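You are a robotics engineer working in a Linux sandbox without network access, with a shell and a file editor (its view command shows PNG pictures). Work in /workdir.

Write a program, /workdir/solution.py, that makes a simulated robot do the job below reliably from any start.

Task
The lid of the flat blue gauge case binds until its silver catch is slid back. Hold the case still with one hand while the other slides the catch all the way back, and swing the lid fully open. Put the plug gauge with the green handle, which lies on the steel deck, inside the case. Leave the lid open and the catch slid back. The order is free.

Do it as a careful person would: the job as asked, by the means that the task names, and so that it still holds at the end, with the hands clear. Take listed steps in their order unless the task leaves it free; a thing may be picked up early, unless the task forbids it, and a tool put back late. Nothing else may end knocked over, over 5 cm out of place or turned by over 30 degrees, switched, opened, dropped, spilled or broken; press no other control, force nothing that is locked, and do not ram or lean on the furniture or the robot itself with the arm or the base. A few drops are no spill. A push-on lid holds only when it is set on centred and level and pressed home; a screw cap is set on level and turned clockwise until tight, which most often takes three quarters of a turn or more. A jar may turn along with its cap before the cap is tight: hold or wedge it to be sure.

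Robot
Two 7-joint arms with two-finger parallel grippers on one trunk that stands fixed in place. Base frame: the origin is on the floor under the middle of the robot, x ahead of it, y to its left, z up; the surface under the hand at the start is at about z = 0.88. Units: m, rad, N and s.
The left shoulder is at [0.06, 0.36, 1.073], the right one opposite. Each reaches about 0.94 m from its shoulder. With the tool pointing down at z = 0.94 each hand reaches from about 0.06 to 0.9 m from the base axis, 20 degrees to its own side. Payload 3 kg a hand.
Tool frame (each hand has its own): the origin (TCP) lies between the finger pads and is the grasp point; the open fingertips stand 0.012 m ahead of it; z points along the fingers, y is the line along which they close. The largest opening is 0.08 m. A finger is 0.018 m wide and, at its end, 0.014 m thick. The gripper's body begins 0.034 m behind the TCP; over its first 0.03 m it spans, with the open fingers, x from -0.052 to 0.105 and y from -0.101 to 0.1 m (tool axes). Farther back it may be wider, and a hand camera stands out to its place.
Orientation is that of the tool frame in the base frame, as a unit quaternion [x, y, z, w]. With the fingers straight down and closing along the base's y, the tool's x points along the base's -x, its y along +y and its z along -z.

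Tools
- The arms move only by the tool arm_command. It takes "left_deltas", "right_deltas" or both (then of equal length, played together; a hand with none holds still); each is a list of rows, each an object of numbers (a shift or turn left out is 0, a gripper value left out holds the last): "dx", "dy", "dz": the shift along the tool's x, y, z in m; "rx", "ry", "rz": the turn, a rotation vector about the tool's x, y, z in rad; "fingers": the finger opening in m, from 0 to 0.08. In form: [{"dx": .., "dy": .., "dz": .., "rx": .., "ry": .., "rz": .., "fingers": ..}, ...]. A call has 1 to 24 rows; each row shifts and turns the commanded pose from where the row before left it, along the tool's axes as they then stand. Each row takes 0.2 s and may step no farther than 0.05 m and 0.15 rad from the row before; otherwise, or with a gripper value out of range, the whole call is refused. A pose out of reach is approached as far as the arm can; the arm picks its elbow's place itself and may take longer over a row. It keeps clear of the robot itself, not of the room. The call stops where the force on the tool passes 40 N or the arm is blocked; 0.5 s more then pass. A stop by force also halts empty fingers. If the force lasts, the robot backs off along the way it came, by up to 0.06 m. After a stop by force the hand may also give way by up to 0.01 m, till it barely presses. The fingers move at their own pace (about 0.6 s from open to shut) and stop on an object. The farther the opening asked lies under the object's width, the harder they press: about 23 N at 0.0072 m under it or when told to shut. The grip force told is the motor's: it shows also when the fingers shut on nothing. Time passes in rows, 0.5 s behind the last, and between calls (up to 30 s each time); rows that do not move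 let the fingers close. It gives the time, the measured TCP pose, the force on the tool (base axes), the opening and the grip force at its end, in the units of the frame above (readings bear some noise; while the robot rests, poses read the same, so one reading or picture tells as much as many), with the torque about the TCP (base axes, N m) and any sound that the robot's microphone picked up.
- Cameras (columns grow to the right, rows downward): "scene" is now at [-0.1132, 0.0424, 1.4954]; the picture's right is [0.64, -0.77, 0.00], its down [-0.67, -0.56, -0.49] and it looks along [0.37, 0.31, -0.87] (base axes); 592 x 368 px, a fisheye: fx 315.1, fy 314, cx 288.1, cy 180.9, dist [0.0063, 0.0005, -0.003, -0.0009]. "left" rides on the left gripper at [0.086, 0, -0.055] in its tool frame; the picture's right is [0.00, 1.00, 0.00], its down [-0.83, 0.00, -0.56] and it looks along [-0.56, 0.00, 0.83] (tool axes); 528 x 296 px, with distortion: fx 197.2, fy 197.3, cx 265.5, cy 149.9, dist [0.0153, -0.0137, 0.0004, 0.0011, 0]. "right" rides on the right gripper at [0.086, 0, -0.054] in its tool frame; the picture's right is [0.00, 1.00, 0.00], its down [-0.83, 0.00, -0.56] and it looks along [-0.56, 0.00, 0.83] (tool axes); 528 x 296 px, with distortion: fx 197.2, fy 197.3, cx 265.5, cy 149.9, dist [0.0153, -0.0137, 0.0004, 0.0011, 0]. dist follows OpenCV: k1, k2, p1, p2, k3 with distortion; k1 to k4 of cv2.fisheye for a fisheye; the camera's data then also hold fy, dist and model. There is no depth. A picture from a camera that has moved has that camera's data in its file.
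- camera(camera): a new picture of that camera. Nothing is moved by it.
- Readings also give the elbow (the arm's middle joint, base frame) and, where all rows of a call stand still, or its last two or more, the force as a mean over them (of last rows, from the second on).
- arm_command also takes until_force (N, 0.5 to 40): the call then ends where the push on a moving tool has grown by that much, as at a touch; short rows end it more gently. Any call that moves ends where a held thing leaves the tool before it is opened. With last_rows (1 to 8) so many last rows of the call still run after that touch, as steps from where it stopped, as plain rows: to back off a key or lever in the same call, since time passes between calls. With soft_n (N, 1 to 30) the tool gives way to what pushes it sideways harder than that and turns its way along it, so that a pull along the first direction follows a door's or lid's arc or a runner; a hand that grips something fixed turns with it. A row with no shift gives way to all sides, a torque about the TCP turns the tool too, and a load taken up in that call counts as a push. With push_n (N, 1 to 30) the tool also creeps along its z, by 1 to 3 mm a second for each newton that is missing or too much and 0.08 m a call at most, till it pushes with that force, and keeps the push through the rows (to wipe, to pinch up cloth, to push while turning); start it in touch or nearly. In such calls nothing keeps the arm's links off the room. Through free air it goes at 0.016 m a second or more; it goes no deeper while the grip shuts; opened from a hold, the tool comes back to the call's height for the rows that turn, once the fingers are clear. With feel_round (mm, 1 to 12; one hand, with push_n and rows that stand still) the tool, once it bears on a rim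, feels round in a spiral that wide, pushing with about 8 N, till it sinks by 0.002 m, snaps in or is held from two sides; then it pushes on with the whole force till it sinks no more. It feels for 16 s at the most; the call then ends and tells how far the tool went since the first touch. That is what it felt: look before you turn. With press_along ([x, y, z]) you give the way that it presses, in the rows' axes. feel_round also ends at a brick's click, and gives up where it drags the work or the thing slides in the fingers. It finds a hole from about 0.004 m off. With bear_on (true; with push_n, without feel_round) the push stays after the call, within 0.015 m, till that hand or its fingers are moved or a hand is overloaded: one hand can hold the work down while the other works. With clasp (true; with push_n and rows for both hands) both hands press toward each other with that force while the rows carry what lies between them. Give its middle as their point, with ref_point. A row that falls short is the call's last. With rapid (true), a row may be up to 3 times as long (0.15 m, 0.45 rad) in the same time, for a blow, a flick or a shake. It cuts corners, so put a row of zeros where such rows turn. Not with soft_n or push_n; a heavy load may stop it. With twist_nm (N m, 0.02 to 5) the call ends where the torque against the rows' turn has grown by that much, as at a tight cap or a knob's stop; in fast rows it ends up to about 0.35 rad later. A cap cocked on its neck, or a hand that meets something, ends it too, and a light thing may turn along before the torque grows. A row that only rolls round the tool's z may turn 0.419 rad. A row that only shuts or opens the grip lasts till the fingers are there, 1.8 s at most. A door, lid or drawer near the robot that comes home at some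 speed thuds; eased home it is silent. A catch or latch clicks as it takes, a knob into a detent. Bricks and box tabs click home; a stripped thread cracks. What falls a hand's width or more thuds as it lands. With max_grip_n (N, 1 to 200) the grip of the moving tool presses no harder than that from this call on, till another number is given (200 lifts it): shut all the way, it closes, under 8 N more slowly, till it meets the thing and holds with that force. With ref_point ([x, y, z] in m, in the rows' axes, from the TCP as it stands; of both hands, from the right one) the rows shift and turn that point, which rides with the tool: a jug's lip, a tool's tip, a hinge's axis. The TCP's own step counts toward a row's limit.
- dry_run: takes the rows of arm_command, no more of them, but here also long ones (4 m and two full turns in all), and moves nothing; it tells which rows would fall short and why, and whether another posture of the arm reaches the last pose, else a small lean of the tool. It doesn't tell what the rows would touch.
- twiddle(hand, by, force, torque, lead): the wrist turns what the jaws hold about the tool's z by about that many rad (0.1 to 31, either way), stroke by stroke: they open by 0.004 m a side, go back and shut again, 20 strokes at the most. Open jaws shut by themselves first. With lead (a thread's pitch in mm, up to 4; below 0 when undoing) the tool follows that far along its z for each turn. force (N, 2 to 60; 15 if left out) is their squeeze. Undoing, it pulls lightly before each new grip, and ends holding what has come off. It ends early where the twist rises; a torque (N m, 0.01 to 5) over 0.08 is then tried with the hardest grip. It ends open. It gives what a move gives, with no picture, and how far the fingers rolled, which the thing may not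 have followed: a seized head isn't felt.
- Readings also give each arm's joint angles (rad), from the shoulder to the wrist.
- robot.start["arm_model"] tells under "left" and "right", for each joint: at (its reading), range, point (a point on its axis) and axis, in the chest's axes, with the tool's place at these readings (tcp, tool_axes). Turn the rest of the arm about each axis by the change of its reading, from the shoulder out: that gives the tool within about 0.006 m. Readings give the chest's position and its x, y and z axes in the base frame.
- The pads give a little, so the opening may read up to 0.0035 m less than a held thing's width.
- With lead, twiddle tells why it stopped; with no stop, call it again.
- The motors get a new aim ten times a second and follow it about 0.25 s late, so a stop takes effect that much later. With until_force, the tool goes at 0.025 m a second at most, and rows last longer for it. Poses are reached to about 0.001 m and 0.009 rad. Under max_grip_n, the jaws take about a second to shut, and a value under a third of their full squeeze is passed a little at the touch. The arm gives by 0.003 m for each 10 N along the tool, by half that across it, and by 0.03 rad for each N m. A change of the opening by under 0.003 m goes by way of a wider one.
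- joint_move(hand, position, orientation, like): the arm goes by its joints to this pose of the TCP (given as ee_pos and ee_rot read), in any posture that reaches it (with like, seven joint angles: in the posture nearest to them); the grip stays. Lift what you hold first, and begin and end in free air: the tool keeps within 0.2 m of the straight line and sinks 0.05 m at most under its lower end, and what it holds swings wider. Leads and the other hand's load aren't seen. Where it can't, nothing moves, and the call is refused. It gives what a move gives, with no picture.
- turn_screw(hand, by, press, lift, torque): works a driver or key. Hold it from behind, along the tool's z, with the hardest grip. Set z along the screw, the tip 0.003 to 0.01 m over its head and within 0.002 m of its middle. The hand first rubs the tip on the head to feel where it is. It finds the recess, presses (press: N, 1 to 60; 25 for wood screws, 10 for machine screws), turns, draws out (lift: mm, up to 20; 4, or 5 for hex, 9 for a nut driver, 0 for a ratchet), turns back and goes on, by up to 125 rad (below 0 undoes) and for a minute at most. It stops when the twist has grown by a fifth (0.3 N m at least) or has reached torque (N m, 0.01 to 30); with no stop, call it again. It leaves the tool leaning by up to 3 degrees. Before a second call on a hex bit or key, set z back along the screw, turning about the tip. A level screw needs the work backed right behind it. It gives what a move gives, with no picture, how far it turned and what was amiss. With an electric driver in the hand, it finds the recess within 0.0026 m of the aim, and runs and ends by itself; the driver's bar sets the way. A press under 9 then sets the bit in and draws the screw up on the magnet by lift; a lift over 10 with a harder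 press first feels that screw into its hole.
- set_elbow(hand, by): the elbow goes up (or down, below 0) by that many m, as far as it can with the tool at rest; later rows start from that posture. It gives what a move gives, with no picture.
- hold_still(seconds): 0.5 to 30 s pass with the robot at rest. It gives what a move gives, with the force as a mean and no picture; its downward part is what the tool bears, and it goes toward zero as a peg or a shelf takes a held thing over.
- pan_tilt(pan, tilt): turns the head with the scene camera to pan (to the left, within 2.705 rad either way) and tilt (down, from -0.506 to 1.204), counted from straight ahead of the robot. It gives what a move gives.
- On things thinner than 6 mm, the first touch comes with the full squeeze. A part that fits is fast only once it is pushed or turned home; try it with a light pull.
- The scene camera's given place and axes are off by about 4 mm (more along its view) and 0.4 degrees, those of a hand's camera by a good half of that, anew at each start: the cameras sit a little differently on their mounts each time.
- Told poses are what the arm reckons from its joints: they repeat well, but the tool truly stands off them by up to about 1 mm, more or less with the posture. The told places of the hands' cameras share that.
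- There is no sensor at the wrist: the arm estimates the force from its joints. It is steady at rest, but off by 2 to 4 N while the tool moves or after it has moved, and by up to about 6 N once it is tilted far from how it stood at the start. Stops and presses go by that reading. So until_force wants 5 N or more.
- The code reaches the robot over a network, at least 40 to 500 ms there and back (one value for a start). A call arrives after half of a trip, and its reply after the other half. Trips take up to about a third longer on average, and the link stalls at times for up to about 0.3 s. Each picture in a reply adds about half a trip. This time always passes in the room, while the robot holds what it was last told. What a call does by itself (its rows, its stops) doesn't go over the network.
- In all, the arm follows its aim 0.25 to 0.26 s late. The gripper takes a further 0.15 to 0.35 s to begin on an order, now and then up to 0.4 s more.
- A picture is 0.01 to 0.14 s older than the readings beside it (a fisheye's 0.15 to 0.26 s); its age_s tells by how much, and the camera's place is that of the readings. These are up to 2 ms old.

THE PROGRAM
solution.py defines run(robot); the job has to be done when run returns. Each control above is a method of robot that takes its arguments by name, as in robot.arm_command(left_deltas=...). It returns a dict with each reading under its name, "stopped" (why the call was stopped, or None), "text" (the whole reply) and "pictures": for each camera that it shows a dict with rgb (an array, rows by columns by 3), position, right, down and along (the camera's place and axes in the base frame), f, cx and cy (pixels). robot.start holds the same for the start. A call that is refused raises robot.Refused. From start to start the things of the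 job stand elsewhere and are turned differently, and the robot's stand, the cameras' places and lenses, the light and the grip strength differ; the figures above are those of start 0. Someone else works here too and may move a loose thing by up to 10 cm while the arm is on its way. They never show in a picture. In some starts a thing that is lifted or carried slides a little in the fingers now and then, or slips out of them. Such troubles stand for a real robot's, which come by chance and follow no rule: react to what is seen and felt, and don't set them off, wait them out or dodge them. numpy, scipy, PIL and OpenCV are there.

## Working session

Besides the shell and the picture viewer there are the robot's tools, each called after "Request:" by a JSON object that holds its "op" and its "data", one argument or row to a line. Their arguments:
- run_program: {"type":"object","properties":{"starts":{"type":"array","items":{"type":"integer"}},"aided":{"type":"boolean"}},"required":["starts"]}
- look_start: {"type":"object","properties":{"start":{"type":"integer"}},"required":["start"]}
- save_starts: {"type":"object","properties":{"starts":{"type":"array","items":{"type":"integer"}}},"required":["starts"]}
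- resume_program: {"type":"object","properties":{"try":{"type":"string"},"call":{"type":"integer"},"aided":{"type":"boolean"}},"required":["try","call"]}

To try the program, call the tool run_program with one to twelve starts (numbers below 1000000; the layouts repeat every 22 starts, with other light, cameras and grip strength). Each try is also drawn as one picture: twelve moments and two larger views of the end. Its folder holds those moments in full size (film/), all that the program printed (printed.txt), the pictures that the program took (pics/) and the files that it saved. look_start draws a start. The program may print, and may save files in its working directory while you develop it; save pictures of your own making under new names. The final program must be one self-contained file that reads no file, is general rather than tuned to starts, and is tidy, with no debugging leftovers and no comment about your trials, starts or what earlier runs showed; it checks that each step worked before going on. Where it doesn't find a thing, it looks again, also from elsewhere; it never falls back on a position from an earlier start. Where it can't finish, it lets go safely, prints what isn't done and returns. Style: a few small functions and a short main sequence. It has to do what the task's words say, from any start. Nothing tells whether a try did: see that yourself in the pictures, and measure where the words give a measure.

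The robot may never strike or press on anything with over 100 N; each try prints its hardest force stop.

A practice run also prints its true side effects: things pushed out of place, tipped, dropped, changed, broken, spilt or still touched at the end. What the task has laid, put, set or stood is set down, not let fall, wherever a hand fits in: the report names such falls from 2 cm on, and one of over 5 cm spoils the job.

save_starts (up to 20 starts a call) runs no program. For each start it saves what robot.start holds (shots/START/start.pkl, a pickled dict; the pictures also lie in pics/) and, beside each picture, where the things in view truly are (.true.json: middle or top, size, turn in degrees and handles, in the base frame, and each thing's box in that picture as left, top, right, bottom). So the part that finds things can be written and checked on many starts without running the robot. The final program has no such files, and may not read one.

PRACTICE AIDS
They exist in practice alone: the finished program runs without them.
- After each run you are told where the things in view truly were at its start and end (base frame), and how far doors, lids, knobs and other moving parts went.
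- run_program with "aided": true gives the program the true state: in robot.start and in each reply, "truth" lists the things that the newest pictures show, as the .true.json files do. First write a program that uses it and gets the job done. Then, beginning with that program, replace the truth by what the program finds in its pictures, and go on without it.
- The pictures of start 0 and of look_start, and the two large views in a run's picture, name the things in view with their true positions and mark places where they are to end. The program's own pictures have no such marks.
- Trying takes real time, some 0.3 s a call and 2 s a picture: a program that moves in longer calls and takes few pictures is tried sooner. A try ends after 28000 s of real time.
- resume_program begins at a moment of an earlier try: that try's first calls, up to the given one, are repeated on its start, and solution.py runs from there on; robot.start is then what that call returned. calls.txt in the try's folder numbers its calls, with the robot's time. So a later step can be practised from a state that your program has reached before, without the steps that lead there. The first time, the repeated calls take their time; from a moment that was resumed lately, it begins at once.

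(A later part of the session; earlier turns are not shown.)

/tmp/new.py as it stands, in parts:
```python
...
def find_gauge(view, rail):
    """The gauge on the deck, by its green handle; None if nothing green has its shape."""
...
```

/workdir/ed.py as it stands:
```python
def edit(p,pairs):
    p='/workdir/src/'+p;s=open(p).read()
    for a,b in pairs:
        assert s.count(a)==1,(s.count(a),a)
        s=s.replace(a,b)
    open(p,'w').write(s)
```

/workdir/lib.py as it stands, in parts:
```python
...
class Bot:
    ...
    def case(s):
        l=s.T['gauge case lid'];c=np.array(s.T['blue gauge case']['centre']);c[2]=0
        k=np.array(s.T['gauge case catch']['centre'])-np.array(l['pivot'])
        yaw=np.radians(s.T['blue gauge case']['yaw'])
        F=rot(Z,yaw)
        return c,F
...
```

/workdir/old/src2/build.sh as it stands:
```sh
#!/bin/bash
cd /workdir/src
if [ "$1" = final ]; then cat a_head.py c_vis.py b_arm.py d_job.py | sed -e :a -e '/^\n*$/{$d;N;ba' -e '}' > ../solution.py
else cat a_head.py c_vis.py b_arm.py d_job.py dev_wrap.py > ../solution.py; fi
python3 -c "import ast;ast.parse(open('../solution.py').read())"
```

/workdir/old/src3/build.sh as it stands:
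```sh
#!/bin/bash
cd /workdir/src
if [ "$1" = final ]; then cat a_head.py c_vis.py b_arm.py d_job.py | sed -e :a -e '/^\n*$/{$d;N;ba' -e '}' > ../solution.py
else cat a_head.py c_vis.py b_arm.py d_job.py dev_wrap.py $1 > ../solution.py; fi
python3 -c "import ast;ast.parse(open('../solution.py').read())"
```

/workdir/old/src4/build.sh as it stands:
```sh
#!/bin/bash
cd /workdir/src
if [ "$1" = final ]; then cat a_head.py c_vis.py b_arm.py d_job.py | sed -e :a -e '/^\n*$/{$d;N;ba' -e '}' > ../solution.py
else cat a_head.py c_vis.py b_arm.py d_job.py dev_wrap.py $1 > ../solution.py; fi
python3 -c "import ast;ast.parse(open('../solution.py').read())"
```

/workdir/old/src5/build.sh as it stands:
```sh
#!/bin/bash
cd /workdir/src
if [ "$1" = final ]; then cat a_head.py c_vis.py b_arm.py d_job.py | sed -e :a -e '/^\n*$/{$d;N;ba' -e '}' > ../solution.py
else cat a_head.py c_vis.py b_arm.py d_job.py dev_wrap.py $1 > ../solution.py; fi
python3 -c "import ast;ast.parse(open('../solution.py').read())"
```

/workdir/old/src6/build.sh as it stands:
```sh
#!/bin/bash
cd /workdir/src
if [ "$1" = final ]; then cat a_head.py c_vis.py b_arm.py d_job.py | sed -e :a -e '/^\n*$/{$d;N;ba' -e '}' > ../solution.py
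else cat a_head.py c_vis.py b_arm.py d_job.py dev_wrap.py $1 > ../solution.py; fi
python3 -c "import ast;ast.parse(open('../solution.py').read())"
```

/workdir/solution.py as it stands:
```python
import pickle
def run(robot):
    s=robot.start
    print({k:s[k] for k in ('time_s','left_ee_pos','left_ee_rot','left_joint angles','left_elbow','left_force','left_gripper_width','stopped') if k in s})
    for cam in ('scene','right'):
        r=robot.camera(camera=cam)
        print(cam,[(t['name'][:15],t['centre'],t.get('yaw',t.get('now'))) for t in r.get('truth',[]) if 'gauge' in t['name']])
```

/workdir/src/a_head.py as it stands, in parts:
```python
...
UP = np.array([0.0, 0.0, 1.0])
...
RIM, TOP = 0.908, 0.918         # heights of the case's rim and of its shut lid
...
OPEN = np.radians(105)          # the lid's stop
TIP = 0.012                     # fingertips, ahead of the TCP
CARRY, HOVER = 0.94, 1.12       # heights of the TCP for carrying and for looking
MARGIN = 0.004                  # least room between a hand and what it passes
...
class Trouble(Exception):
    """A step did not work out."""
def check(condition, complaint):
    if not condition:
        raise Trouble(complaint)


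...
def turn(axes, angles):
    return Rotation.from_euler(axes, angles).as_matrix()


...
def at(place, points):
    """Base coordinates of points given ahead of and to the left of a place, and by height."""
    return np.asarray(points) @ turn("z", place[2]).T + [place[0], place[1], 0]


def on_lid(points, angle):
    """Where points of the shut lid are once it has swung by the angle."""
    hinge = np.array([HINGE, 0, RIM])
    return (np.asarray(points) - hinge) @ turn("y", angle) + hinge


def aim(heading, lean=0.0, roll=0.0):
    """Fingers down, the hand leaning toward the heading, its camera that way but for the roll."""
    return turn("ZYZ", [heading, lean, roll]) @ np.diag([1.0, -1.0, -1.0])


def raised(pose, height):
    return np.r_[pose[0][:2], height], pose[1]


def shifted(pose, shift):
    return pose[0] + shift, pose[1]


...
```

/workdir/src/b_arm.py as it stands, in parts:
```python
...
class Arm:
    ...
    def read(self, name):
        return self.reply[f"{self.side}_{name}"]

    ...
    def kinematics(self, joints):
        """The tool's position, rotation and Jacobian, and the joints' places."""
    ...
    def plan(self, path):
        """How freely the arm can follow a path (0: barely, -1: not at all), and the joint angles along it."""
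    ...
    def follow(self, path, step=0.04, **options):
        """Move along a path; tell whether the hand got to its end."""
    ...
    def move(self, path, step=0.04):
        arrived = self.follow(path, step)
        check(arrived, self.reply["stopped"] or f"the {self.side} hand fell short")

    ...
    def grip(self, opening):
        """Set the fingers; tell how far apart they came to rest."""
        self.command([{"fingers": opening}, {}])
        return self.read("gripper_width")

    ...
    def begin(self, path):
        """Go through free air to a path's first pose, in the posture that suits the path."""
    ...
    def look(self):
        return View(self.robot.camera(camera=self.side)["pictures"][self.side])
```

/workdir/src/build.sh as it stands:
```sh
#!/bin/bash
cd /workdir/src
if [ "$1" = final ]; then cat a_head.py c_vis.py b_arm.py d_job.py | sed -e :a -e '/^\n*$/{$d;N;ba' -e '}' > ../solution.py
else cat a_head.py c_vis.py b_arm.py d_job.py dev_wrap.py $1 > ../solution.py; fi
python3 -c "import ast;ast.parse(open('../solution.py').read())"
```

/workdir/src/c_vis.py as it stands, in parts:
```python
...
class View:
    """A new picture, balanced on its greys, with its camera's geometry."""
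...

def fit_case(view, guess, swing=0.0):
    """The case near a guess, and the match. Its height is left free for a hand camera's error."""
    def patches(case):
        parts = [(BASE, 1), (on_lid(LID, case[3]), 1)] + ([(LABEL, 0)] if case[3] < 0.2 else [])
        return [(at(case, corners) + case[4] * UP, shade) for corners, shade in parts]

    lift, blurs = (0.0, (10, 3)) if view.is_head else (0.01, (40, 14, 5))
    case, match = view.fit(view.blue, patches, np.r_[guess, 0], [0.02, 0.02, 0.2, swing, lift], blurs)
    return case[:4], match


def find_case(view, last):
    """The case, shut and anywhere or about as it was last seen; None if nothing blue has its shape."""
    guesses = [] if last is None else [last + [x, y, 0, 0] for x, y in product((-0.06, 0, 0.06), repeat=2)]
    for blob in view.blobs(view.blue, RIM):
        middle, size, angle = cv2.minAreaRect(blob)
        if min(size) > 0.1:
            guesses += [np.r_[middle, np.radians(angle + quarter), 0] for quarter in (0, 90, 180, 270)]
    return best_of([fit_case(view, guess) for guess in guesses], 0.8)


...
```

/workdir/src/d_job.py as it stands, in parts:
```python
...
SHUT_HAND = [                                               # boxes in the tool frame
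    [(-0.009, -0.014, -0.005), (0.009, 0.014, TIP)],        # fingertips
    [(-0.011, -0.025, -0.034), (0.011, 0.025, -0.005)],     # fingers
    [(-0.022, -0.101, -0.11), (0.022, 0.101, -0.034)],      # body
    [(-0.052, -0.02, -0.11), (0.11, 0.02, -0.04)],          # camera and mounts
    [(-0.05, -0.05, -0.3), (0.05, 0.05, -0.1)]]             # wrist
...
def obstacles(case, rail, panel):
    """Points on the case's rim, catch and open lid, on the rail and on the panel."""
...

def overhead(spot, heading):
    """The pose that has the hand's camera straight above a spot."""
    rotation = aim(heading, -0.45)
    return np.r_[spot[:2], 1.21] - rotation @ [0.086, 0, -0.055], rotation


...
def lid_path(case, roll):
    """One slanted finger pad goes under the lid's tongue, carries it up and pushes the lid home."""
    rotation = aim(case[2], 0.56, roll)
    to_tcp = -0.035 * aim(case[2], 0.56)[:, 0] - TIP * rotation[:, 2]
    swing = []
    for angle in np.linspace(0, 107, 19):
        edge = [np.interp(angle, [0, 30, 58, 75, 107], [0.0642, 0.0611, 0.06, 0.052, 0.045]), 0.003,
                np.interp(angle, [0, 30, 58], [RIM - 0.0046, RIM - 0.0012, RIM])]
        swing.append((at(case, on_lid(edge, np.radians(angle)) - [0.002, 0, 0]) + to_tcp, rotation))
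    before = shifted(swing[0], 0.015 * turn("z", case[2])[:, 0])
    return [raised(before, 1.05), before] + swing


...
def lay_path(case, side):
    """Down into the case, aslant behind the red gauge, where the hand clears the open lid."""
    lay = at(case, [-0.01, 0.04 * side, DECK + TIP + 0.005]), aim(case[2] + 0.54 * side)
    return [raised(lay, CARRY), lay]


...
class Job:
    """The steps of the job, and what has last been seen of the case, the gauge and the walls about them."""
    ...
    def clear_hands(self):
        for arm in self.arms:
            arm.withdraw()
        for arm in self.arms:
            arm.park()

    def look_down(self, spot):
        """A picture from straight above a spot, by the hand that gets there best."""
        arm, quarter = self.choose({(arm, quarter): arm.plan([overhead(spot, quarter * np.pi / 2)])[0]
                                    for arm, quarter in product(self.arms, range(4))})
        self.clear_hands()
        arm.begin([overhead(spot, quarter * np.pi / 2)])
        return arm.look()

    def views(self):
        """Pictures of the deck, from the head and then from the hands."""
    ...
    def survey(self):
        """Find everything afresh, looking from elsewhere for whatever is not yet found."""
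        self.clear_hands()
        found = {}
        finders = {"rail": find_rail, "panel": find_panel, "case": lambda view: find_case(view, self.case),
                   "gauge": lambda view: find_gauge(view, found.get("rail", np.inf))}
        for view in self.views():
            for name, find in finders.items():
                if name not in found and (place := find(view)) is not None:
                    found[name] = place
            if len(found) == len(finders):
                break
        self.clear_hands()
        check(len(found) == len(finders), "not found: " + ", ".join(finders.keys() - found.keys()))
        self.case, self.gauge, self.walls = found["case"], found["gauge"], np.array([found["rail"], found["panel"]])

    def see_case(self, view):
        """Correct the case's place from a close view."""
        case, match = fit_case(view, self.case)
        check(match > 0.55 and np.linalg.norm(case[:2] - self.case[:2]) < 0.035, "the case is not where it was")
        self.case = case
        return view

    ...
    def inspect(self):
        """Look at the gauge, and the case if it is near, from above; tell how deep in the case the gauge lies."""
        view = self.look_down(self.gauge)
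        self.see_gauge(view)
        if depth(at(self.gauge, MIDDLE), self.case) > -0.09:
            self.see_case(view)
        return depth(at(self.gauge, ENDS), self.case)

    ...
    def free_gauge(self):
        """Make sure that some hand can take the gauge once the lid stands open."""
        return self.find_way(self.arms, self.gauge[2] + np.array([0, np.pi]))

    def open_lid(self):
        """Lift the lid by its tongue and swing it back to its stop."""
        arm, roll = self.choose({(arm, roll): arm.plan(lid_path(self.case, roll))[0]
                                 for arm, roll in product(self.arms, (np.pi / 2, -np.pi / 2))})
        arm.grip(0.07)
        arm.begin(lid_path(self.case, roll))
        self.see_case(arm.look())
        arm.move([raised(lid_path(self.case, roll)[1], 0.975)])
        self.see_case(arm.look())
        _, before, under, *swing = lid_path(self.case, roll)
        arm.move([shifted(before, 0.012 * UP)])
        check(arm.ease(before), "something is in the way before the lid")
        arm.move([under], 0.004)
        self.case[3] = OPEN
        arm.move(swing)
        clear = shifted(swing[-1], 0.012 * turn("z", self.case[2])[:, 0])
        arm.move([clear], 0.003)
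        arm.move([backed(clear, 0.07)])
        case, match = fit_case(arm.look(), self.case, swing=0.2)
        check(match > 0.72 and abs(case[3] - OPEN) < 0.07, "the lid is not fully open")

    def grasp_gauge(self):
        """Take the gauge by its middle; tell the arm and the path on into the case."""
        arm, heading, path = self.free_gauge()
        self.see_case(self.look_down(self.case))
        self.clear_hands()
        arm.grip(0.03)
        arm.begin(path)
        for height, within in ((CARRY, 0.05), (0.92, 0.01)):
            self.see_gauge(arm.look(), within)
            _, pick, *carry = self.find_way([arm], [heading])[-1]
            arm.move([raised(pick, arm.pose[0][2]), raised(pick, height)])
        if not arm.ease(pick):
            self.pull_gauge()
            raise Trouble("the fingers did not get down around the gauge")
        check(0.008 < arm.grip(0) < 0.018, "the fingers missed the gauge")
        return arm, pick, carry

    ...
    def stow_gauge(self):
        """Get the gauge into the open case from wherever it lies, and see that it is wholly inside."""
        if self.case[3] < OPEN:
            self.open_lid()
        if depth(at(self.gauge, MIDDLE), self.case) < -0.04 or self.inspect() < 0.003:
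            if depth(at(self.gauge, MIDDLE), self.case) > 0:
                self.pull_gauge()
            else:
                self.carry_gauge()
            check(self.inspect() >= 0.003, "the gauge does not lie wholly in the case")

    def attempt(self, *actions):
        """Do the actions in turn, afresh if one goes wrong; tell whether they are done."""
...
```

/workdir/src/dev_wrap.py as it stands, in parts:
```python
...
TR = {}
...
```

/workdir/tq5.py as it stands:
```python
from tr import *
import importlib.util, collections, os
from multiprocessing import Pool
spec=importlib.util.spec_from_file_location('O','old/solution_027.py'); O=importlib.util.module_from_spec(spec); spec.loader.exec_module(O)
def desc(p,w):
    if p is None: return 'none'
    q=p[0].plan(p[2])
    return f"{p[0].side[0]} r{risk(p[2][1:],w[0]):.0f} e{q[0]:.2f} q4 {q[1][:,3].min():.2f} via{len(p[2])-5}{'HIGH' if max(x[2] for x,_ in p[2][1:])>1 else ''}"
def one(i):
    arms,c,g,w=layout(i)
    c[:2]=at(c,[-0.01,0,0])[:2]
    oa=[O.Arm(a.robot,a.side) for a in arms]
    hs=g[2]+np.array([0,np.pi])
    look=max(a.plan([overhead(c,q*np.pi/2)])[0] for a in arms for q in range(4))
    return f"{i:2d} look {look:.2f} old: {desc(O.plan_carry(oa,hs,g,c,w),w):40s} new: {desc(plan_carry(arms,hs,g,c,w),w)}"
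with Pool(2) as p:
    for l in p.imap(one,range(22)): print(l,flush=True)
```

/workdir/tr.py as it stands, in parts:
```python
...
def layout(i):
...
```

Request:
{"op": "resume_program", "data": {
  "try": "031_start154",
  "call": 101,
  "aided": true
}}

```text
start 154: the program ran to its end; ended at 179 s after 2 calls; force stops 0; side effects: none; picture: runs/035_start154/film.png
truly, at the start (base frame, m): blue gauge case middle [0.465, 0.109, 0.894], turned -106.0 degrees; gauge case catch middle [0.446, 0.042, 0.905], slid to 0.0 (shut 0.0, open 0.022); gauge case lid middle [0.465, 0.107, 0.913], turned to -0.0 degrees (shut 0.0, open 105.0); green plug gauge middle [0.534, 0.398, 0.887], turned 35.0 degrees; empty graphite tray middle [0.768, -0.17, 0.883], turned -180.0 degrees; belt emergency stop middle [0.455, 0.69, 0.961], slid to 0.0 (shut 0.0, open 0.008); belt speed dial middle [0.545, 0.69, 0.946], turned to 0.0 degrees (shut -90.0, open 90.0)
truly, at the end (base frame, m): blue gauge case middle [0.468, 0.115, 0.894], turned -107.0 degrees; gauge case lid middle [0.495, 0.197, 0.971], turned to 105.0 degrees (shut 0.0, open 105.0); green plug gauge middle [0.51, 0.109, 0.89], turned -167.0 degrees; red plug gauge middle [0.46, 0.088, 0.89], turned -107.0 degrees
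truly, parts that move: gauge case catch slides from 0 (shut) to 22 (open) mm: 0 at the start, 0 to 22 on the way, 22 at the end; gauge case lid turns from 0 (shut) to 105 (open) degrees: -0 at the start, -0 to 105 on the way, 105 at the end; belt emergency stop slides from 0 (shut) to 8 (open) mm: 0 at the start, 0 to 0 on the way, 0 at the end; belt speed dial turns from -90 (shut) to 90 (open) degrees: 0 at the start, 0 to 0 on the way, 0 at the end; right lane switch turns from -45 (shut) to 45 (open) degrees: 0 at the start, 0 to 0 on the way, 0 at the end
{'time_s': 178.2, 'left_ee_pos': [0.5087, 0.1129, 1.1176], 'left_ee_rot': [0.785, -0.62, 0.002, -0.002], 'left_joint angles': [-1.124, 0.689, 1.895, 2.068, -0.665, 1.375, -3.473], 'left_elbow': [0.209, 0.489, 1.334], 'left_force': [-0.7, 0.5, 1.4], 'left_gripper_width': 0.0195, 'stopped': None}
scene [('blue gauge case', [0.468, 0.115, 0.894], -107.0), ('gauge case catc', [0.426, 0.055, 0.905], 0.022), ('gauge case lid', [0.495, 0.197, 0.971], 105.0), ('green plug gaug', [0.51, 0.109, 0.89], -167.0), ('red plug gauge', [0.46, 0.088, 0.89], -107.0)]
right [('blue gauge case', [0.468, 0.115, 0.894], -107.0), ('gauge case catc', [0.426, 0.055, 0.905], 0.022), ('gauge case lid', [0.495, 0.197, 0.971], 105.0), ('green plug gaug', [0.51, 0.109, 0.89], -167.0), ('red plug gauge', [0.46, 0.088, 0.89], -107.0)]
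```

Request:
{"op": "resume_program", "data": {
  "try": "031_start154",
  "call": 102,
  "aided": true
}}

```text
start 154: the program ran to its end; ended at 184 s after 2 calls; force stops 0; side effects: none; picture: runs/036_start154/film.png
truly, at the start (base frame, m): blue gauge case middle [0.465, 0.109, 0.894], turned -106.0 degrees; gauge case catch middle [0.446, 0.042, 0.905], slid to 0.0 (shut 0.0, open 0.022); gauge case lid middle [0.465, 0.107, 0.913], turned to -0.0 degrees (shut 0.0, open 105.0); green plug gauge middle [0.534, 0.398, 0.887], turned 35.0 degrees; empty graphite tray middle [0.768, -0.17, 0.883], turned -180.0 degrees; belt emergency stop middle [0.455, 0.69, 0.961], slid to 0.0 (shut 0.0, open 0.008); belt speed dial middle [0.545, 0.69, 0.946], turned to 0.0 degrees (shut -90.0, open 90.0)
truly, at the end (base frame, m): blue gauge case middle [0.468, 0.115, 0.894], turned -107.0 degrees; gauge case catch middle [0.426, 0.055, 0.905], slid to 0.022 (shut 0.0, open 0.022); gauge case lid middle [0.495, 0.197, 0.971], turned to 105.0 degrees (shut 0.0, open 105.0); green plug gauge middle [0.51, 0.109, 0.89], turned -167.0 degrees; belt emergency stop middle [0.455, 0.69, 0.961], slid to 0.0 (shut 0.0, open 0.008); belt speed dial middle [0.545, 0.69, 0.946], turned to 0.0 degrees (shut -90.0, open 90.0); right lane switch middle [0.545, 0.785, 0.943], turned to 0.0 degrees (shut -45.0, open 45.0)
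truly, parts that move: gauge case catch slides from 0 (shut) to 22 (open) mm: 0 at the start, 0 to 22 on the way, 22 at the end; gauge case lid turns from 0 (shut) to 105 (open) degrees: -0 at the start, -0 to 105 on the way, 105 at the end; belt emergency stop slides from 0 (shut) to 8 (open) mm: 0 at the start, 0 to 0 on the way, 0 at the end; belt speed dial turns from -90 (shut) to 90 (open) degrees: 0 at the start, 0 to 0 on the way, 0 at the end; right lane switch turns from -45 (shut) to 45 (open) degrees: 0 at the start, 0 to 0 on the way, 0 at the end
{'time_s': 183.5, 'left_ee_pos': [0.3396, 0.5505, 1.2201], 'left_ee_rot': [-0.247, 0.969, 0.001, 0.001], 'left_joint angles': [-0.581, -0.693, -0.012, 2.327, -0.009, 1.506, -0.091], 'left_elbow': [-0.056, 0.285, 1.369], 'left_force': [-0.5, 0.9, -0.5], 'left_gripper_width': 0.0195, 'stopped': None}
scene [('blue gauge case', [0.468, 0.115, 0.894], -107.0), ('gauge case catc', [0.426, 0.055, 0.905], 0.022), ('gauge case lid', [0.495, 0.197, 0.971], 105.0), ('green plug gaug', [0.51, 0.109, 0.89], -167.0)]
right [('blue gauge case', [0.468, 0.115, 0.894], -107.0), ('gauge case catc', [0.426, 0.055, 0.905], 0.022), ('gauge case lid', [0.495, 0.197, 0.971], 105.0), ('green plug gaug', [0.51, 0.109, 0.89], -167.0)]
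```

Request:
{"op": "resume_program", "data": {
  "try": "031_start154",
  "call": 103,
  "aided": true
}}

```text
start 154: the program ran to its end; ended at 188 s after 2 calls; force stops 0; side effects: none; picture: runs/037_start154/film.png
truly, at the start (base frame, m): blue gauge case middle [0.465, 0.109, 0.894], turned -106.0 degrees; gauge case catch middle [0.446, 0.042, 0.905], slid to 0.0 (shut 0.0, open 0.022); gauge case lid middle [0.465, 0.107, 0.913], turned to -0.0 degrees (shut 0.0, open 105.0); green plug gauge middle [0.534, 0.398, 0.887], turned 35.0 degrees; empty graphite tray middle [0.768, -0.17, 0.883], turned -180.0 degrees; belt emergency stop middle [0.455, 0.69, 0.961], slid to 0.0 (shut 0.0, open 0.008); belt speed dial middle [0.545, 0.69, 0.946], turned to 0.0 degrees (shut -90.0, open 90.0)
truly, at the end (base frame, m): blue gauge case middle [0.468, 0.115, 0.894], turned -107.0 degrees; gauge case catch middle [0.426, 0.055, 0.905], slid to 0.022 (shut 0.0, open 0.022); gauge case lid middle [0.495, 0.197, 0.971], turned to 105.0 degrees (shut 0.0, open 105.0); green plug gauge middle [0.51, 0.109, 0.89], turned -167.0 degrees; red plug gauge middle [0.46, 0.088, 0.89], turned -107.0 degrees
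truly, parts that move: gauge case catch slides from 0 (shut) to 22 (open) mm: 0 at the start, 0 to 22 on the way, 22 at the end; gauge case lid turns from 0 (shut) to 105 (open) degrees: -0 at the start, -0 to 105 on the way, 105 at the end; belt emergency stop slides from 0 (shut) to 8 (open) mm: 0 at the start, 0 to 0 on the way, 0 at the end; belt speed dial turns from -90 (shut) to 90 (open) degrees: 0 at the start, 0 to 0 on the way, 0 at the end; right lane switch turns from -45 (shut) to 45 (open) degrees: 0 at the start, 0 to 0 on the way, 0 at the end
{'time_s': 187.3, 'left_ee_pos': [0.4554, 0.1141, 1.1227], 'left_ee_rot': [0.975, -0.001, 0.222, -0.001], 'left_joint angles': [0.546, -0.463, 0.065, 2.525, -0.335, 0.733, -2.325], 'left_elbow': [-0.0, 0.39, 1.393], 'left_force': [0.3, 0.5, -0.7], 'left_gripper_width': 0.0195, 'stopped': None}
scene [('blue gauge case', [0.468, 0.115, 0.894], -107.0), ('gauge case catc', [0.426, 0.055, 0.905], 0.022), ('gauge case lid', [0.495, 0.197, 0.971], 105.0), ('green plug gaug', [0.51, 0.109, 0.89], -167.0), ('red plug gauge', [0.46, 0.088, 0.89], -107.0)]
right [('blue gauge case', [0.468, 0.115, 0.894], -107.0), ('gauge case catc', [0.426, 0.055, 0.905], 0.022), ('gauge case lid', [0.495, 0.197, 0.971], 105.0), ('green plug gaug', [0.51, 0.109, 0.89], -167.0), ('red plug gauge', [0.46, 0.088, 0.89], -107.0)]
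```

```bash
cd /workdir; cat runs/031_start154/pics/128_left.json | head -c 700; echo; ls runs/037_start154 runs/037_start154/film runs/031_start154/film; cat > tv13.py <<'EOF'
import json,glob,sys
from PIL import Image
src=''.join(open('/workdir/src/'+f).read() for f in('a_head.py','c_vis.py','b_arm.py','d_job.py'));exec(src)
np.set_printoptions(precision=3,suppress=True,linewidth=170)
def load(f):
    d=json.load(open(f[:-4]+'.json')); d=d.get('camera',d) if isinstance(d.get('camera'),dict) else d
    p={k:(np.array(v) if isinstance(v,list) else v) for k,v in d.items()}; p['rgb']=np.array(Image.open(f).convert('RGB')); return View(p)
if __name__=='__main__':
  for n in ('088_left','101_scene','103_left','128_left','131_scene','137_right','148_left'):
    v=load(f'runs/031_start154/pics/{n}.png')
    for a in (105,75):
        c,m=fit_case(v,np.array([0.468,0.115,np.radians(-107),np.radians(a)]),swing=0.2); print(n,a,c[:2],np.degrees(c[2:]),round(m,2))
EOF
python tv13.py
```

```text
{"position": [0.5081, 0.1134, 1.2109], "right": [-0.0027, -1.0, 0.0028], "down": [-0.9889, 0.0031, 0.1491], "along": [-0.1491, -0.0024, -0.9889], "f": 197.2, "cx": 265.5, "cy": 149.9, "fy": 197.3, "dist": [0.0153, -0.0137, 0.0004, 0.0011, 0], "model": "radial", "age_s": 0.032}
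runs/031_start154/film:
00_0s.png
01_45s.png
02_86s.png
03_129s.png
04_196s.png
05_263s.png
06_342s.png
07_390s.png
08_438s.png
09_489s.png
10_546s.png
11_593s.png

runs/037_start154:
calls.txt
film
film.png
pics
printed.txt
solution.py

runs/037_start154/film:
00_177s.png
01_177s.png
02_187s.png
03_187s.png
04_187s.png
05_187s.png
06_187s.png
07_187s.png
08_187s.png
09_187s.png
10_188s.png
11_188s.png
088_left 105 [0.468 0.113] [-107.795  105.534] 0.94
088_left 75 [0.468 0.113] [-107.804  105.411] 0.94
101_scene 105 [0.468 0.111] [-106.022  102.015] 0.92
101_scene 75 [0.468 0.112] [-105.995  101.265] 0.92
103_left 105 [0.468 0.115] [-107.607  105.641] 0.94
103_left 75 [0.468 0.115] [-107.676  105.584] 0.94
128_left 105 [0.476 0.123] [-99.863  84.031] 0.8
128_left 75 [0.476 0.123] [-100.209   84.059] 0.8
131_scene 105 [0.479 0.122] [-99.263  78.829] 0.85
131_scene 75 [0.479 0.121] [-98.914  78.979] 0.85
137_right 105 [0.479 0.128] [-100.307   79.652] 0.87
137_right 75 [0.479 0.128] [-100.472   79.715] 0.87
148_left 105 [0.476 0.125] [-100.641   80.018] 0.82
148_left 75 [0.476 0.125] [-100.648   79.97 ] 0.82
```

```bash
cd /workdir; paste <(sed -n 86,104p runs/031_start154/calls.txt) <(sed -n 86,104p runs/037_start154/calls.txt); python - <<'EOF'
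from tv13 import *
for n in ('108_left','110_left','128_left','137_right','148_left'):
    v=load(f'runs/031_start154/pics/{n}.png'); g=find_gauge(v,0.65); print(n,at(g,MIDDLE)[:2],np.degrees(g[2]), v.picture['position'])
c=np.array([0.468,0.115,np.radians(-107.6),OPEN]); print(lay_path(c,1)[1][0], np.degrees(c[2]+0.54))
EOF
grep -n "plan_carry" runs/032_start154/log.txt; sed -n '/carry_gauge/p' runs/032_start154/log.txt | cut -c1-150 | tail -12
```

```text
86 144.8 s arm_command	86 144.8 s arm_command
87 148.4 s joint_move	87 148.4 s joint_move
88 148.5 s camera	88 148.5 s camera
89 151.1 s arm_command	89 151.1 s arm_command
90 151.3 s camera	90 151.3 s camera
91 153.1 s arm_command	91 153.1 s arm_command
92 155.6 s arm_command	92 155.6 s arm_command
93 157.0 s arm_command	93 157.0 s arm_command
94 162.6 s arm_command	94 162.6 s arm_command
95 168.0 s arm_command	95 168.0 s arm_command
96 170.3 s arm_command	96 170.3 s arm_command
97 171.1 s arm_command	97 171.1 s arm_command
98 174.2 s arm_command	98 174.2 s arm_command
99 175.8 s arm_command	99 175.8 s arm_command
100 177.1 s arm_command	100 177.1 s arm_command
101 178.5 s arm_command	101 178.2 s arm_command
102 183.9 s joint_move	102 183.5 s joint_move
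103 187.7 s joint_move	103 187.3 s joint_move
104 187.8 s camera	104 187.5 s camera
108_left [0.452 0.34 ] 135.45511198721778 [0.388 0.396 1.176]
110_left [0.454 0.339] 134.77358504535678 [0.39  0.399 0.996]
128_left [0.52  0.124] 289.98264454860424 [0.508 0.113 1.211]
137_right [0.522 0.129] 294.281955304947 [0.469 0.083 1.209]
148_left [0.519 0.128] 290.2164662032979 [0.515 0.138 1.21 ]
[0.509 0.112 0.897] -76.66027906293554
44:#   plan_carry ('left', 126, [[0.532, 0.391, 0.94], [0.639, 0.212, 0.94], [0.593, 0.038, 0.94], [0.504, 0.103, 0.94]]) 1.7s
73:#   plan_carry ('left', 126, [[0.532, 0.391, 0.94], [0.642, 0.217, 0.94], [0.597, 0.043, 0.94], [0.507, 0.107, 0.94]]) 1.1s
82:#   plan_carry ('left', 126, [[0.535, 0.395, 0.94], [0.647, 0.216, 0.94], [0.595, 0.044, 0.94], [0.508, 0.112, 0.94]]) 0.9s
86:#   plan_carry ('left', 126, [[0.537, 0.394, 0.94], [0.647, 0.216, 0.94], [0.595, 0.044, 0.94], [0.508, 0.112, 0.94]]) 0.9s
50 89.6 joint l stow_gauge/carry_gauge/grasp_gauge/begin [0.5319, 0.3913, 1.12] F [-1.1, -0.2, -0.9] w 0.0302 0.0 
51 PIC 12 left stow_gauge/carry_gauge/grasp_gauge case [0.467, 0.115, 0.894] -107.0 0 catch 0.022 lid 105.0 green [0.534, 0.398, 0.887] 125.0 0
52 92.8 arm_c l stow_gauge/carry_gauge/grasp_gauge/move [0.535, 0.3946, 0.94] F [-1.1, 0.3, -0.3] w 0.0302 0.1 
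53 PIC 13 left stow_gauge/carry_gauge/grasp_gauge case [0.467, 0.115, 0.894] -107.0 0 catch 0.022 lid 105.0 green [0.534, 0.398, 0.887] 125.0 0
54 95.0 arm_c l stow_gauge/carry_gauge/grasp_gauge/move [0.5373, 0.3939, 0.9209] F [-2.2, -0.2, 0.0] w 0.0302 0.1 
55 97.4 arm_c l stow_gauge/carry_gauge/grasp_gauge/ease [0.5369, 0.3939, 0.8933] F [-0.7, 0.3, -0.5] w 0.0302 0.0 
56 98.8 arm_c l stow_gauge/carry_gauge/grasp_gauge/grip [0.5369, 0.394, 0.8931] F [-0.2, 0.1, -0.7] w 0.0123 32.1 
57 104.3 arm_c l stow_gauge/carry_gauge/move [0.6302, 0.1594, 0.9389] F [0.4, 0.6, -1.8] w 0.0123 32.1 
58 107.7 arm_c l stow_gauge/carry_gauge/move [0.5082, 0.1119, 0.9394] F [-1.2, 0.5, -2.3] w 0.0123 31.8 
59 108.5 arm_c l stow_gauge/carry_gauge/move [0.508, 0.1113, 0.9275] F [-1.3, 0.8, -0.3] w 0.0123 32.1 
60 111.3 arm_c l stow_gauge/carry_gauge/ease [0.5079, 0.1124, 0.8971] F [0.0, 0.7, 0.0] w 0.0123 32.4 
61 112.8 arm_c l stow_gauge/carry_gauge/grip [0.5079, 0.1125, 0.8971] F [-0.4, 0.8, 0.8] w 0.0203 0.1 
```

```bash
cd /workdir; cat > tq6.py <<'EOF'
from tr import *
arms,c,g,w=layout(0); a=arms[0]
c=np.array([0.468,0.115,np.radians(-107),OPEN]); pts=obstacles(c,*w); pts=pts[pts[:,2]>0.97]
q101=np.array([-1.124, 0.689, 1.895, 2.068, -0.665, 1.375, -3.473]); q102=np.array([-0.581, -0.693, -0.012, 2.327, -0.009, 1.506, -0.091]); q103=np.array([0.546, -0.463, 0.065, 2.525, -0.335, 0.733, -2.325])
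low,high=np.swapaxes(SHUT_HAND,0,1)
for name,q0,q1 in (('park',q101,q102),('look',q102,q103)):
    print(name)
    for t in np.linspace(0,1,16):
        p,r,_,_=a.kinematics(q0+t*(q1-q0))
        local=((pts-p)@r)[:,None]; d=np.linalg.norm(local-np.clip(local,low,high),axis=2)
        print(f'{t:.2f}',p,'tilt',round(np.degrees(np.arccos(-r[2,2]))),'gap to lid',d.min().round(3),'box',d.min(0).argmin())
EOF
python tq6.py
```

```text
park
0.00 [0.509 0.113 1.118] tilt 0 gap to lid 0.101 box 0
0.07 [0.511 0.137 1.071] tilt 7 gap to lid 0.054 box 0
0.13 [0.512 0.168 1.035] tilt 14 gap to lid 0.011 box 1
0.20 [0.512 0.205 1.009] tilt 20 gap to lid 0.0 box 0
0.27 [0.51  0.245 0.994] tilt 25 gap to lid 0.0 box 1
0.33 [0.507 0.287 0.989] tilt 29 gap to lid 0.0 box 2
0.40 [0.502 0.328 0.994] tilt 32 gap to lid 0.0 box 2
0.47 [0.495 0.368 1.007] tilt 33 gap to lid 0.053 box 4
0.53 [0.486 0.404 1.027] tilt 33 gap to lid 0.101 box 3
0.60 [0.473 0.437 1.052] tilt 32 gap to lid 0.132 box 3
0.67 [0.458 0.465 1.08 ] tilt 29 gap to lid 0.165 box 2
0.73 [0.439 0.489 1.111] tilt 26 gap to lid 0.177 box 2
0.80 [0.418 0.51  1.141] tilt 21 gap to lid 0.197 box 2
0.87 [0.393 0.526 1.17 ] tilt 15 gap to lid 0.227 box 2
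0.93 [0.367 0.54  1.197] tilt 8 gap to lid 0.265 box 2
1.00 [0.339 0.551 1.22 ] tilt 0 gap to lid 0.302 box 2
look
0.00 [0.339 0.551 1.22 ] tilt 0 gap to lid 0.302 box 2
0.07 [0.361 0.537 1.213] tilt 2 gap to lid 0.282 box 2
0.13 [0.382 0.52  1.206] tilt 4 gap to lid 0.26 box 2
0.20 [0.402 0.5   1.2  ] tilt 6 gap to lid 0.238 box 2
0.27 [0.421 0.478 1.193] tilt 8 gap to lid 0.219 box 2
0.33 [0.438 0.454 1.187] tilt 10 gap to lid 0.202 box 2
0.40 [0.453 0.427 1.18 ] tilt 11 gap to lid 0.188 box 2
0.47 [0.466 0.398 1.174] tilt 13 gap to lid 0.177 box 2
0.53 [0.476 0.366 1.168] tilt 15 gap to lid 0.162 box 0
0.60 [0.484 0.333 1.161] tilt 17 gap to lid 0.14 box 0
0.67 [0.488 0.299 1.155] tilt 18 gap to lid 0.119 box 0
0.73 [0.489 0.263 1.149] tilt 20 gap to lid 0.103 box 0
0.80 [0.486 0.226 1.142] tilt 21 gap to lid 0.089 box 0
0.87 [0.48  0.189 1.136] tilt 23 gap to lid 0.084 box 0
0.93 [0.47  0.151 1.13 ] tilt 24 gap to lid 0.094 box 0
1.00 [0.456 0.114 1.123] tilt 26 gap to lid 0.108 box 2
```

```bash
cd /workdir; python - <<'EOF'
from ed import edit
edit('a_head.py',[("CARRY, HOVER = 0.94, 1.12       # heights of the TCP for carrying and for looking",
                   "CARRY, HOVER = 0.94, 1.18       # heights of the TCP for carrying, and for swinging over the open lid")])
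edit('c_vis.py',[
('''def fit_case(view, guess, swing=0.0):
    """The case near a guess, and the match. Its height is left free for a hand camera's error."""
''','''def fit_case(view, guess):
    """The case near a guess, and the match. A raised lid's angle is free, and for a hand camera the height too."""
'''),
('''[0.02, 0.02, 0.2, swing, lift], blurs)''','''[0.02, 0.02, 0.2, 0.2 * (guess[3] > 0), lift], blurs)'''),
('''    """The case, shut and anywhere or about as it was last seen; None if nothing blue has its shape."""
    guesses = [] if last is None else [last + [x, y, 0, 0] for x, y in product((-0.06, 0, 0.06), repeat=2)]
''','''    """The case, shut and anywhere or about where it was last seen; None if nothing blue has its shape."""
    guesses = []
    if last is not None:
        guesses += [last + [x, y, 0, 0] for x, y in product((-0.06, 0, 0.06), repeat=2)]
        guesses += [last * [1, 1, 1, share] for share in (0.3, 0.6)]
'''),
])
edit('d_job.py',[
('''    return np.r_[spot[:2], 1.21] - rotation''','''    return np.r_[spot[:2], HOVER + 0.08] - rotation'''),
('''    """One slanted finger pad goes under the lid's tongue, carries it up and pushes the lid home."""''',
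 '''    """One slanted finger pad goes under the tongue of the lid as it stands, carries it up and pushes it home."""'''),
("for angle in np.linspace(0, 107, 19):","for angle in np.linspace(max(np.degrees(case[3]) - 6, 0), 107, 19):"),
("    return [raised(before, 1.05), before] + swing","    return [shifted(before, 0.12 * UP), before] + swing"),
('''def overhead(spot, heading):''','''def is_open(case):
    return abs(case[3] - OPEN) < 0.07


def overhead(spot, heading):'''),
("arm.move([raised(lid_path(self.case, roll)[1], 0.975)])","arm.move([shifted(lid_path(self.case, roll)[1], 0.043 * UP)])"),
('''        case, match = fit_case(arm.look(), self.case, swing=0.2)
        check(match > 0.72 and abs(case[3] - OPEN) < 0.07, "the lid is not fully open")
''','''        case, match = fit_case(arm.look(), self.case)
        check(match > 0.72 and is_open(case), "the lid is not fully open")
'''),
('''        """Find everything afresh, looking from elsewhere for whatever is not yet found."""''',
 '''        """Find everything afresh, looking from elsewhere for what is missing. The lid may hide the gauge."""'''),
('''        check(len(found) == len(finders), "not found: " + ", ".join(finders.keys() - found.keys()))
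        self.case, self.gauge, self.walls = found["case"], found["gauge"], np.array([found["rail"], found["panel"]])
''','''        check(found.keys() >= {"rail", "panel", "case"}, "not found: " + ", ".join(finders.keys() - found.keys()))
        self.case, self.gauge, self.walls = found["case"], found.get("gauge"), np.array([found["rail"], found["panel"]])
'''),
('''        """Make sure that some hand can take the gauge once the lid stands open."""
''','''        """Make sure that some hand can take the gauge once the lid stands open."""
        check(self.gauge is not None, "not found: gauge")
'''),
('''        arm, heading, path = self.free_gauge()
        self.see_case(self.look_down(self.case))
''','''        arm, heading, path = self.free_gauge()
'''),
('''        if self.case[3] < OPEN:
            self.open_lid()
        if depth''','''        self.see_case(self.look_down(self.case))
        if not is_open(self.case):
            self.clear_hands()
            self.open_lid()
            raise Trouble("the lid had to be opened again")
        check(self.gauge is not None, "not found: gauge")
        if depth'''),
('''            check(self.inspect() >= 0.003, "the gauge does not lie wholly in the case")
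''','''            check(self.inspect() >= 0.003, "the gauge does not lie wholly in the case")
        check(is_open(self.case), "the lid did not stay open")
'''),
])
EOF
src/build.sh final; awk 'length>120' solution.py; cat > tv14.py <<'EOF'
import pickle,glob,sys
from multiprocessing import Pool
from tv13 import *
def one(f):
    out=[]; rng=np.random.default_rng(0)
    for p in pickle.load(open(f,'rb')):
        T=p['truth']
        if 'gauge case lid' not in T or T['gauge case lid']['now']<90: continue
        who='/'.join(p['who'])
        if not (p['cam']=='scene' or 'look_down' in who) or 'blue gauge case' not in p['seen']: continue
        c=T['blue gauge case']; t=np.r_[c['centre'][:2],np.radians([c['yaw'],T['gauge case lid']['now']])]
        v=View(p); g=np.r_[t[:3]+rng.normal(0,[0.006,0.006,0.02]),OPEN]
        if p['cam']=='scene':
            e=find_case(v,g); m=0
            if e is None: out.append((0,np.nan,np.nan,np.nan,0,f,p['n'])); continue
        else:
            if np.linalg.norm(np.array(p['position'][:2])-t[:2])>0.17: continue
            e,m=fit_case(v,g)
        d=e-t; out.append((p['cam']!='scene',np.hypot(*d[:2])*1e3,(np.degrees(d[2])+180)%360-180,np.degrees(e[3]),m,f,p['n']))
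    return out
fs=sorted(sum([glob.glob(f'runs/{r}_*/views.pkl') for r in sys.argv[1:]],[]))
with Pool(2) as P: R=sum(P.map(one,fs),[])
for k,name in ((0,'head'),(1,'overhead')):
    A=np.array([r[1:5] for r in R if r[0]==k],float); print(name,len(A),'nan',np.isnan(A[:,0]).sum())
    print(np.nanquantile(A,[0,0.05,0.5,0.95,1],axis=0).T)
print([r for r in R if r[0] and abs(r[3]-105)>2.5])
EOF
OMP_NUM_THREADS=1 python tv14.py 024 025 026
```

```text
head 62 nan 0
[[  1.231   2.651   7.701  15.245  20.043]
 [ -1.686  -1.453  -0.219   1.368   1.469]
 [ 97.974 100.152 103.414 105.135 105.621]
 [  0.      0.      0.      0.      0.   ]]
overhead 98 nan 0
[[  0.213   0.502   2.453   4.793   5.471]
 [ -0.909  -0.657  -0.07    0.581   0.804]
 [101.961 103.811 104.676 105.488 107.431]
 [  0.841   0.857   0.899   0.941   0.943]]
[(True, np.float64(1.6087035329410768), np.float64(0.08468229826027596), np.float64(102.29049733590072), np.float64(0.8968864345836571), 'runs/025_start19/views.pkl', 47), (True, np.float64(2.5628531885822494), np.float64(0.11356147354896962), np.float64(101.96100399261027), np.float64(0.8694399850190488), 'runs/025_start19/views.pkl', 66)]
```

```bash
cd /workdir; sed -i 's#old/solution_027.py#old/solution_031.py#' tq5.py; OMP_NUM_THREADS=1 python tq5.py | cut -c1-120
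```

```text
 0 look 0.50 old: l r132 e0.11 q4 1.90 via2                new: l r132 e0.12 q4 1.90 via2
 1 look 0.50 old: none                                     new: none
 2 look 0.50 old: l r75 e0.50 q4 1.71 via1                 new: l r75 e0.50 q4 1.71 via1
 3 look 0.50 old: l r37 e0.50 q4 2.09 via1                 new: l r37 e0.50 q4 1.99 via1
 4 look 0.50 old: l r52 e0.50 q4 1.66 via0                 new: l r52 e0.50 q4 1.66 via0
 5 look 0.50 old: l r97 e0.50 q4 1.69 via1                 new: l r97 e0.50 q4 1.69 via1
 6 look 0.50 old: l r40 e0.50 q4 1.19 via0                 new: l r40 e0.50 q4 1.19 via0
 7 look 0.50 old: l r36 e0.50 q4 1.58 via0                 new: l r36 e0.50 q4 1.58 via0
 8 look 0.50 old: none                                     new: none
 9 look 0.50 old: l r50 e0.38 q4 1.51 via1                 new: l r50 e0.38 q4 1.51 via1
10 look 0.50 old: l r33 e0.50 q4 2.18 via0                 new: l r33 e0.50 q4 2.04 via0
11 look 0.50 old: l r40 e0.41 q4 2.01 via0                 new: l r40 e0.41 q4 2.01 via0
12 look 0.50 old: r r74 e0.37 q4 2.18 via1                 new: r r74 e0.37 q4 2.05 via1
13 look 0.50 old: r r47 e0.50 q4 1.22 via0                 new: r r47 e0.31 q4 1.01 via0
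14 look 0.50 old: l r60 e0.37 q4 1.74 via0                 new: l r60 e0.37 q4 1.74 via0
15 look 0.50 old: r r65 e0.36 q4 1.09 via1                 new: l r65 e0.29 q4 0.99 via1
16 look 0.50 old: l r37 e0.50 q4 2.15 via0                 new: l r37 e0.50 q4 2.01 via0
17 look 0.50 old: l r63 e0.50 q4 2.04 via1                 new: l r63 e0.50 q4 2.04 via1
18 look 0.50 old: l r34 e0.50 q4 2.03 via1                 new: l r34 e0.50 q4 1.90 via1
19 look 0.50 old: r r63 e0.25 q4 1.19 via1                 new: r r63 e0.25 q4 0.96 via1
20 look 0.50 old: l r34 e0.50 q4 1.99 via0                 new: l r34 e0.50 q4 1.99 via0
21 look 0.50 old: r r48 e0.42 q4 1.91 via0                 new: r r48 e0.42 q4 1.77 via0
```

```bash
cd /workdir; cat > src/dev_knock.py <<'EOF'

# ---- development: push the lid partly shut once, after the carry
_carry, _done = Job.carry_gauge, []
def _knock(self):
    _carry(self)
    if _done: return
    _done.append(1)
    alpha = [85, 65, 45, 25, 3][int(abs(TR['blue gauge case']['yaw']) + 1e3 * abs(TR['blue gauge case']['centre'][1])) % 5]
    self.clear_hands()
    options = []
    for arm, q in product(self.arms, (0, np.pi)):
        rot = aim(self.case[2] + q)
        arc = [(at(self.case, on_lid([0.055, 0.0, TOP], np.radians(a)) + [-0.009 * np.sin(np.radians(a)), 0, TIP]), rot) for a in np.linspace(113, alpha, 14)]
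        path = [raised(arc[0], HOVER)] + arc
        options.append((arm.plan(path)[0], arm, path))
    _, arm, path = max(options, key=lambda o: o[0])
    arm.grip(0); arm.begin(path); arm.follow(path[1:]); arm.follow([shifted(arm.pose, 0.03 * UP - 0.01 * turn('z', self.case[2])[:, 0])])
    arm.follow([raised(arm.pose, HOVER)])
    print('KNOCKED to', alpha)
Job.carry_gauge = _knock
EOF
src/build.sh dev_knock.py
```

```text
(no output)
```

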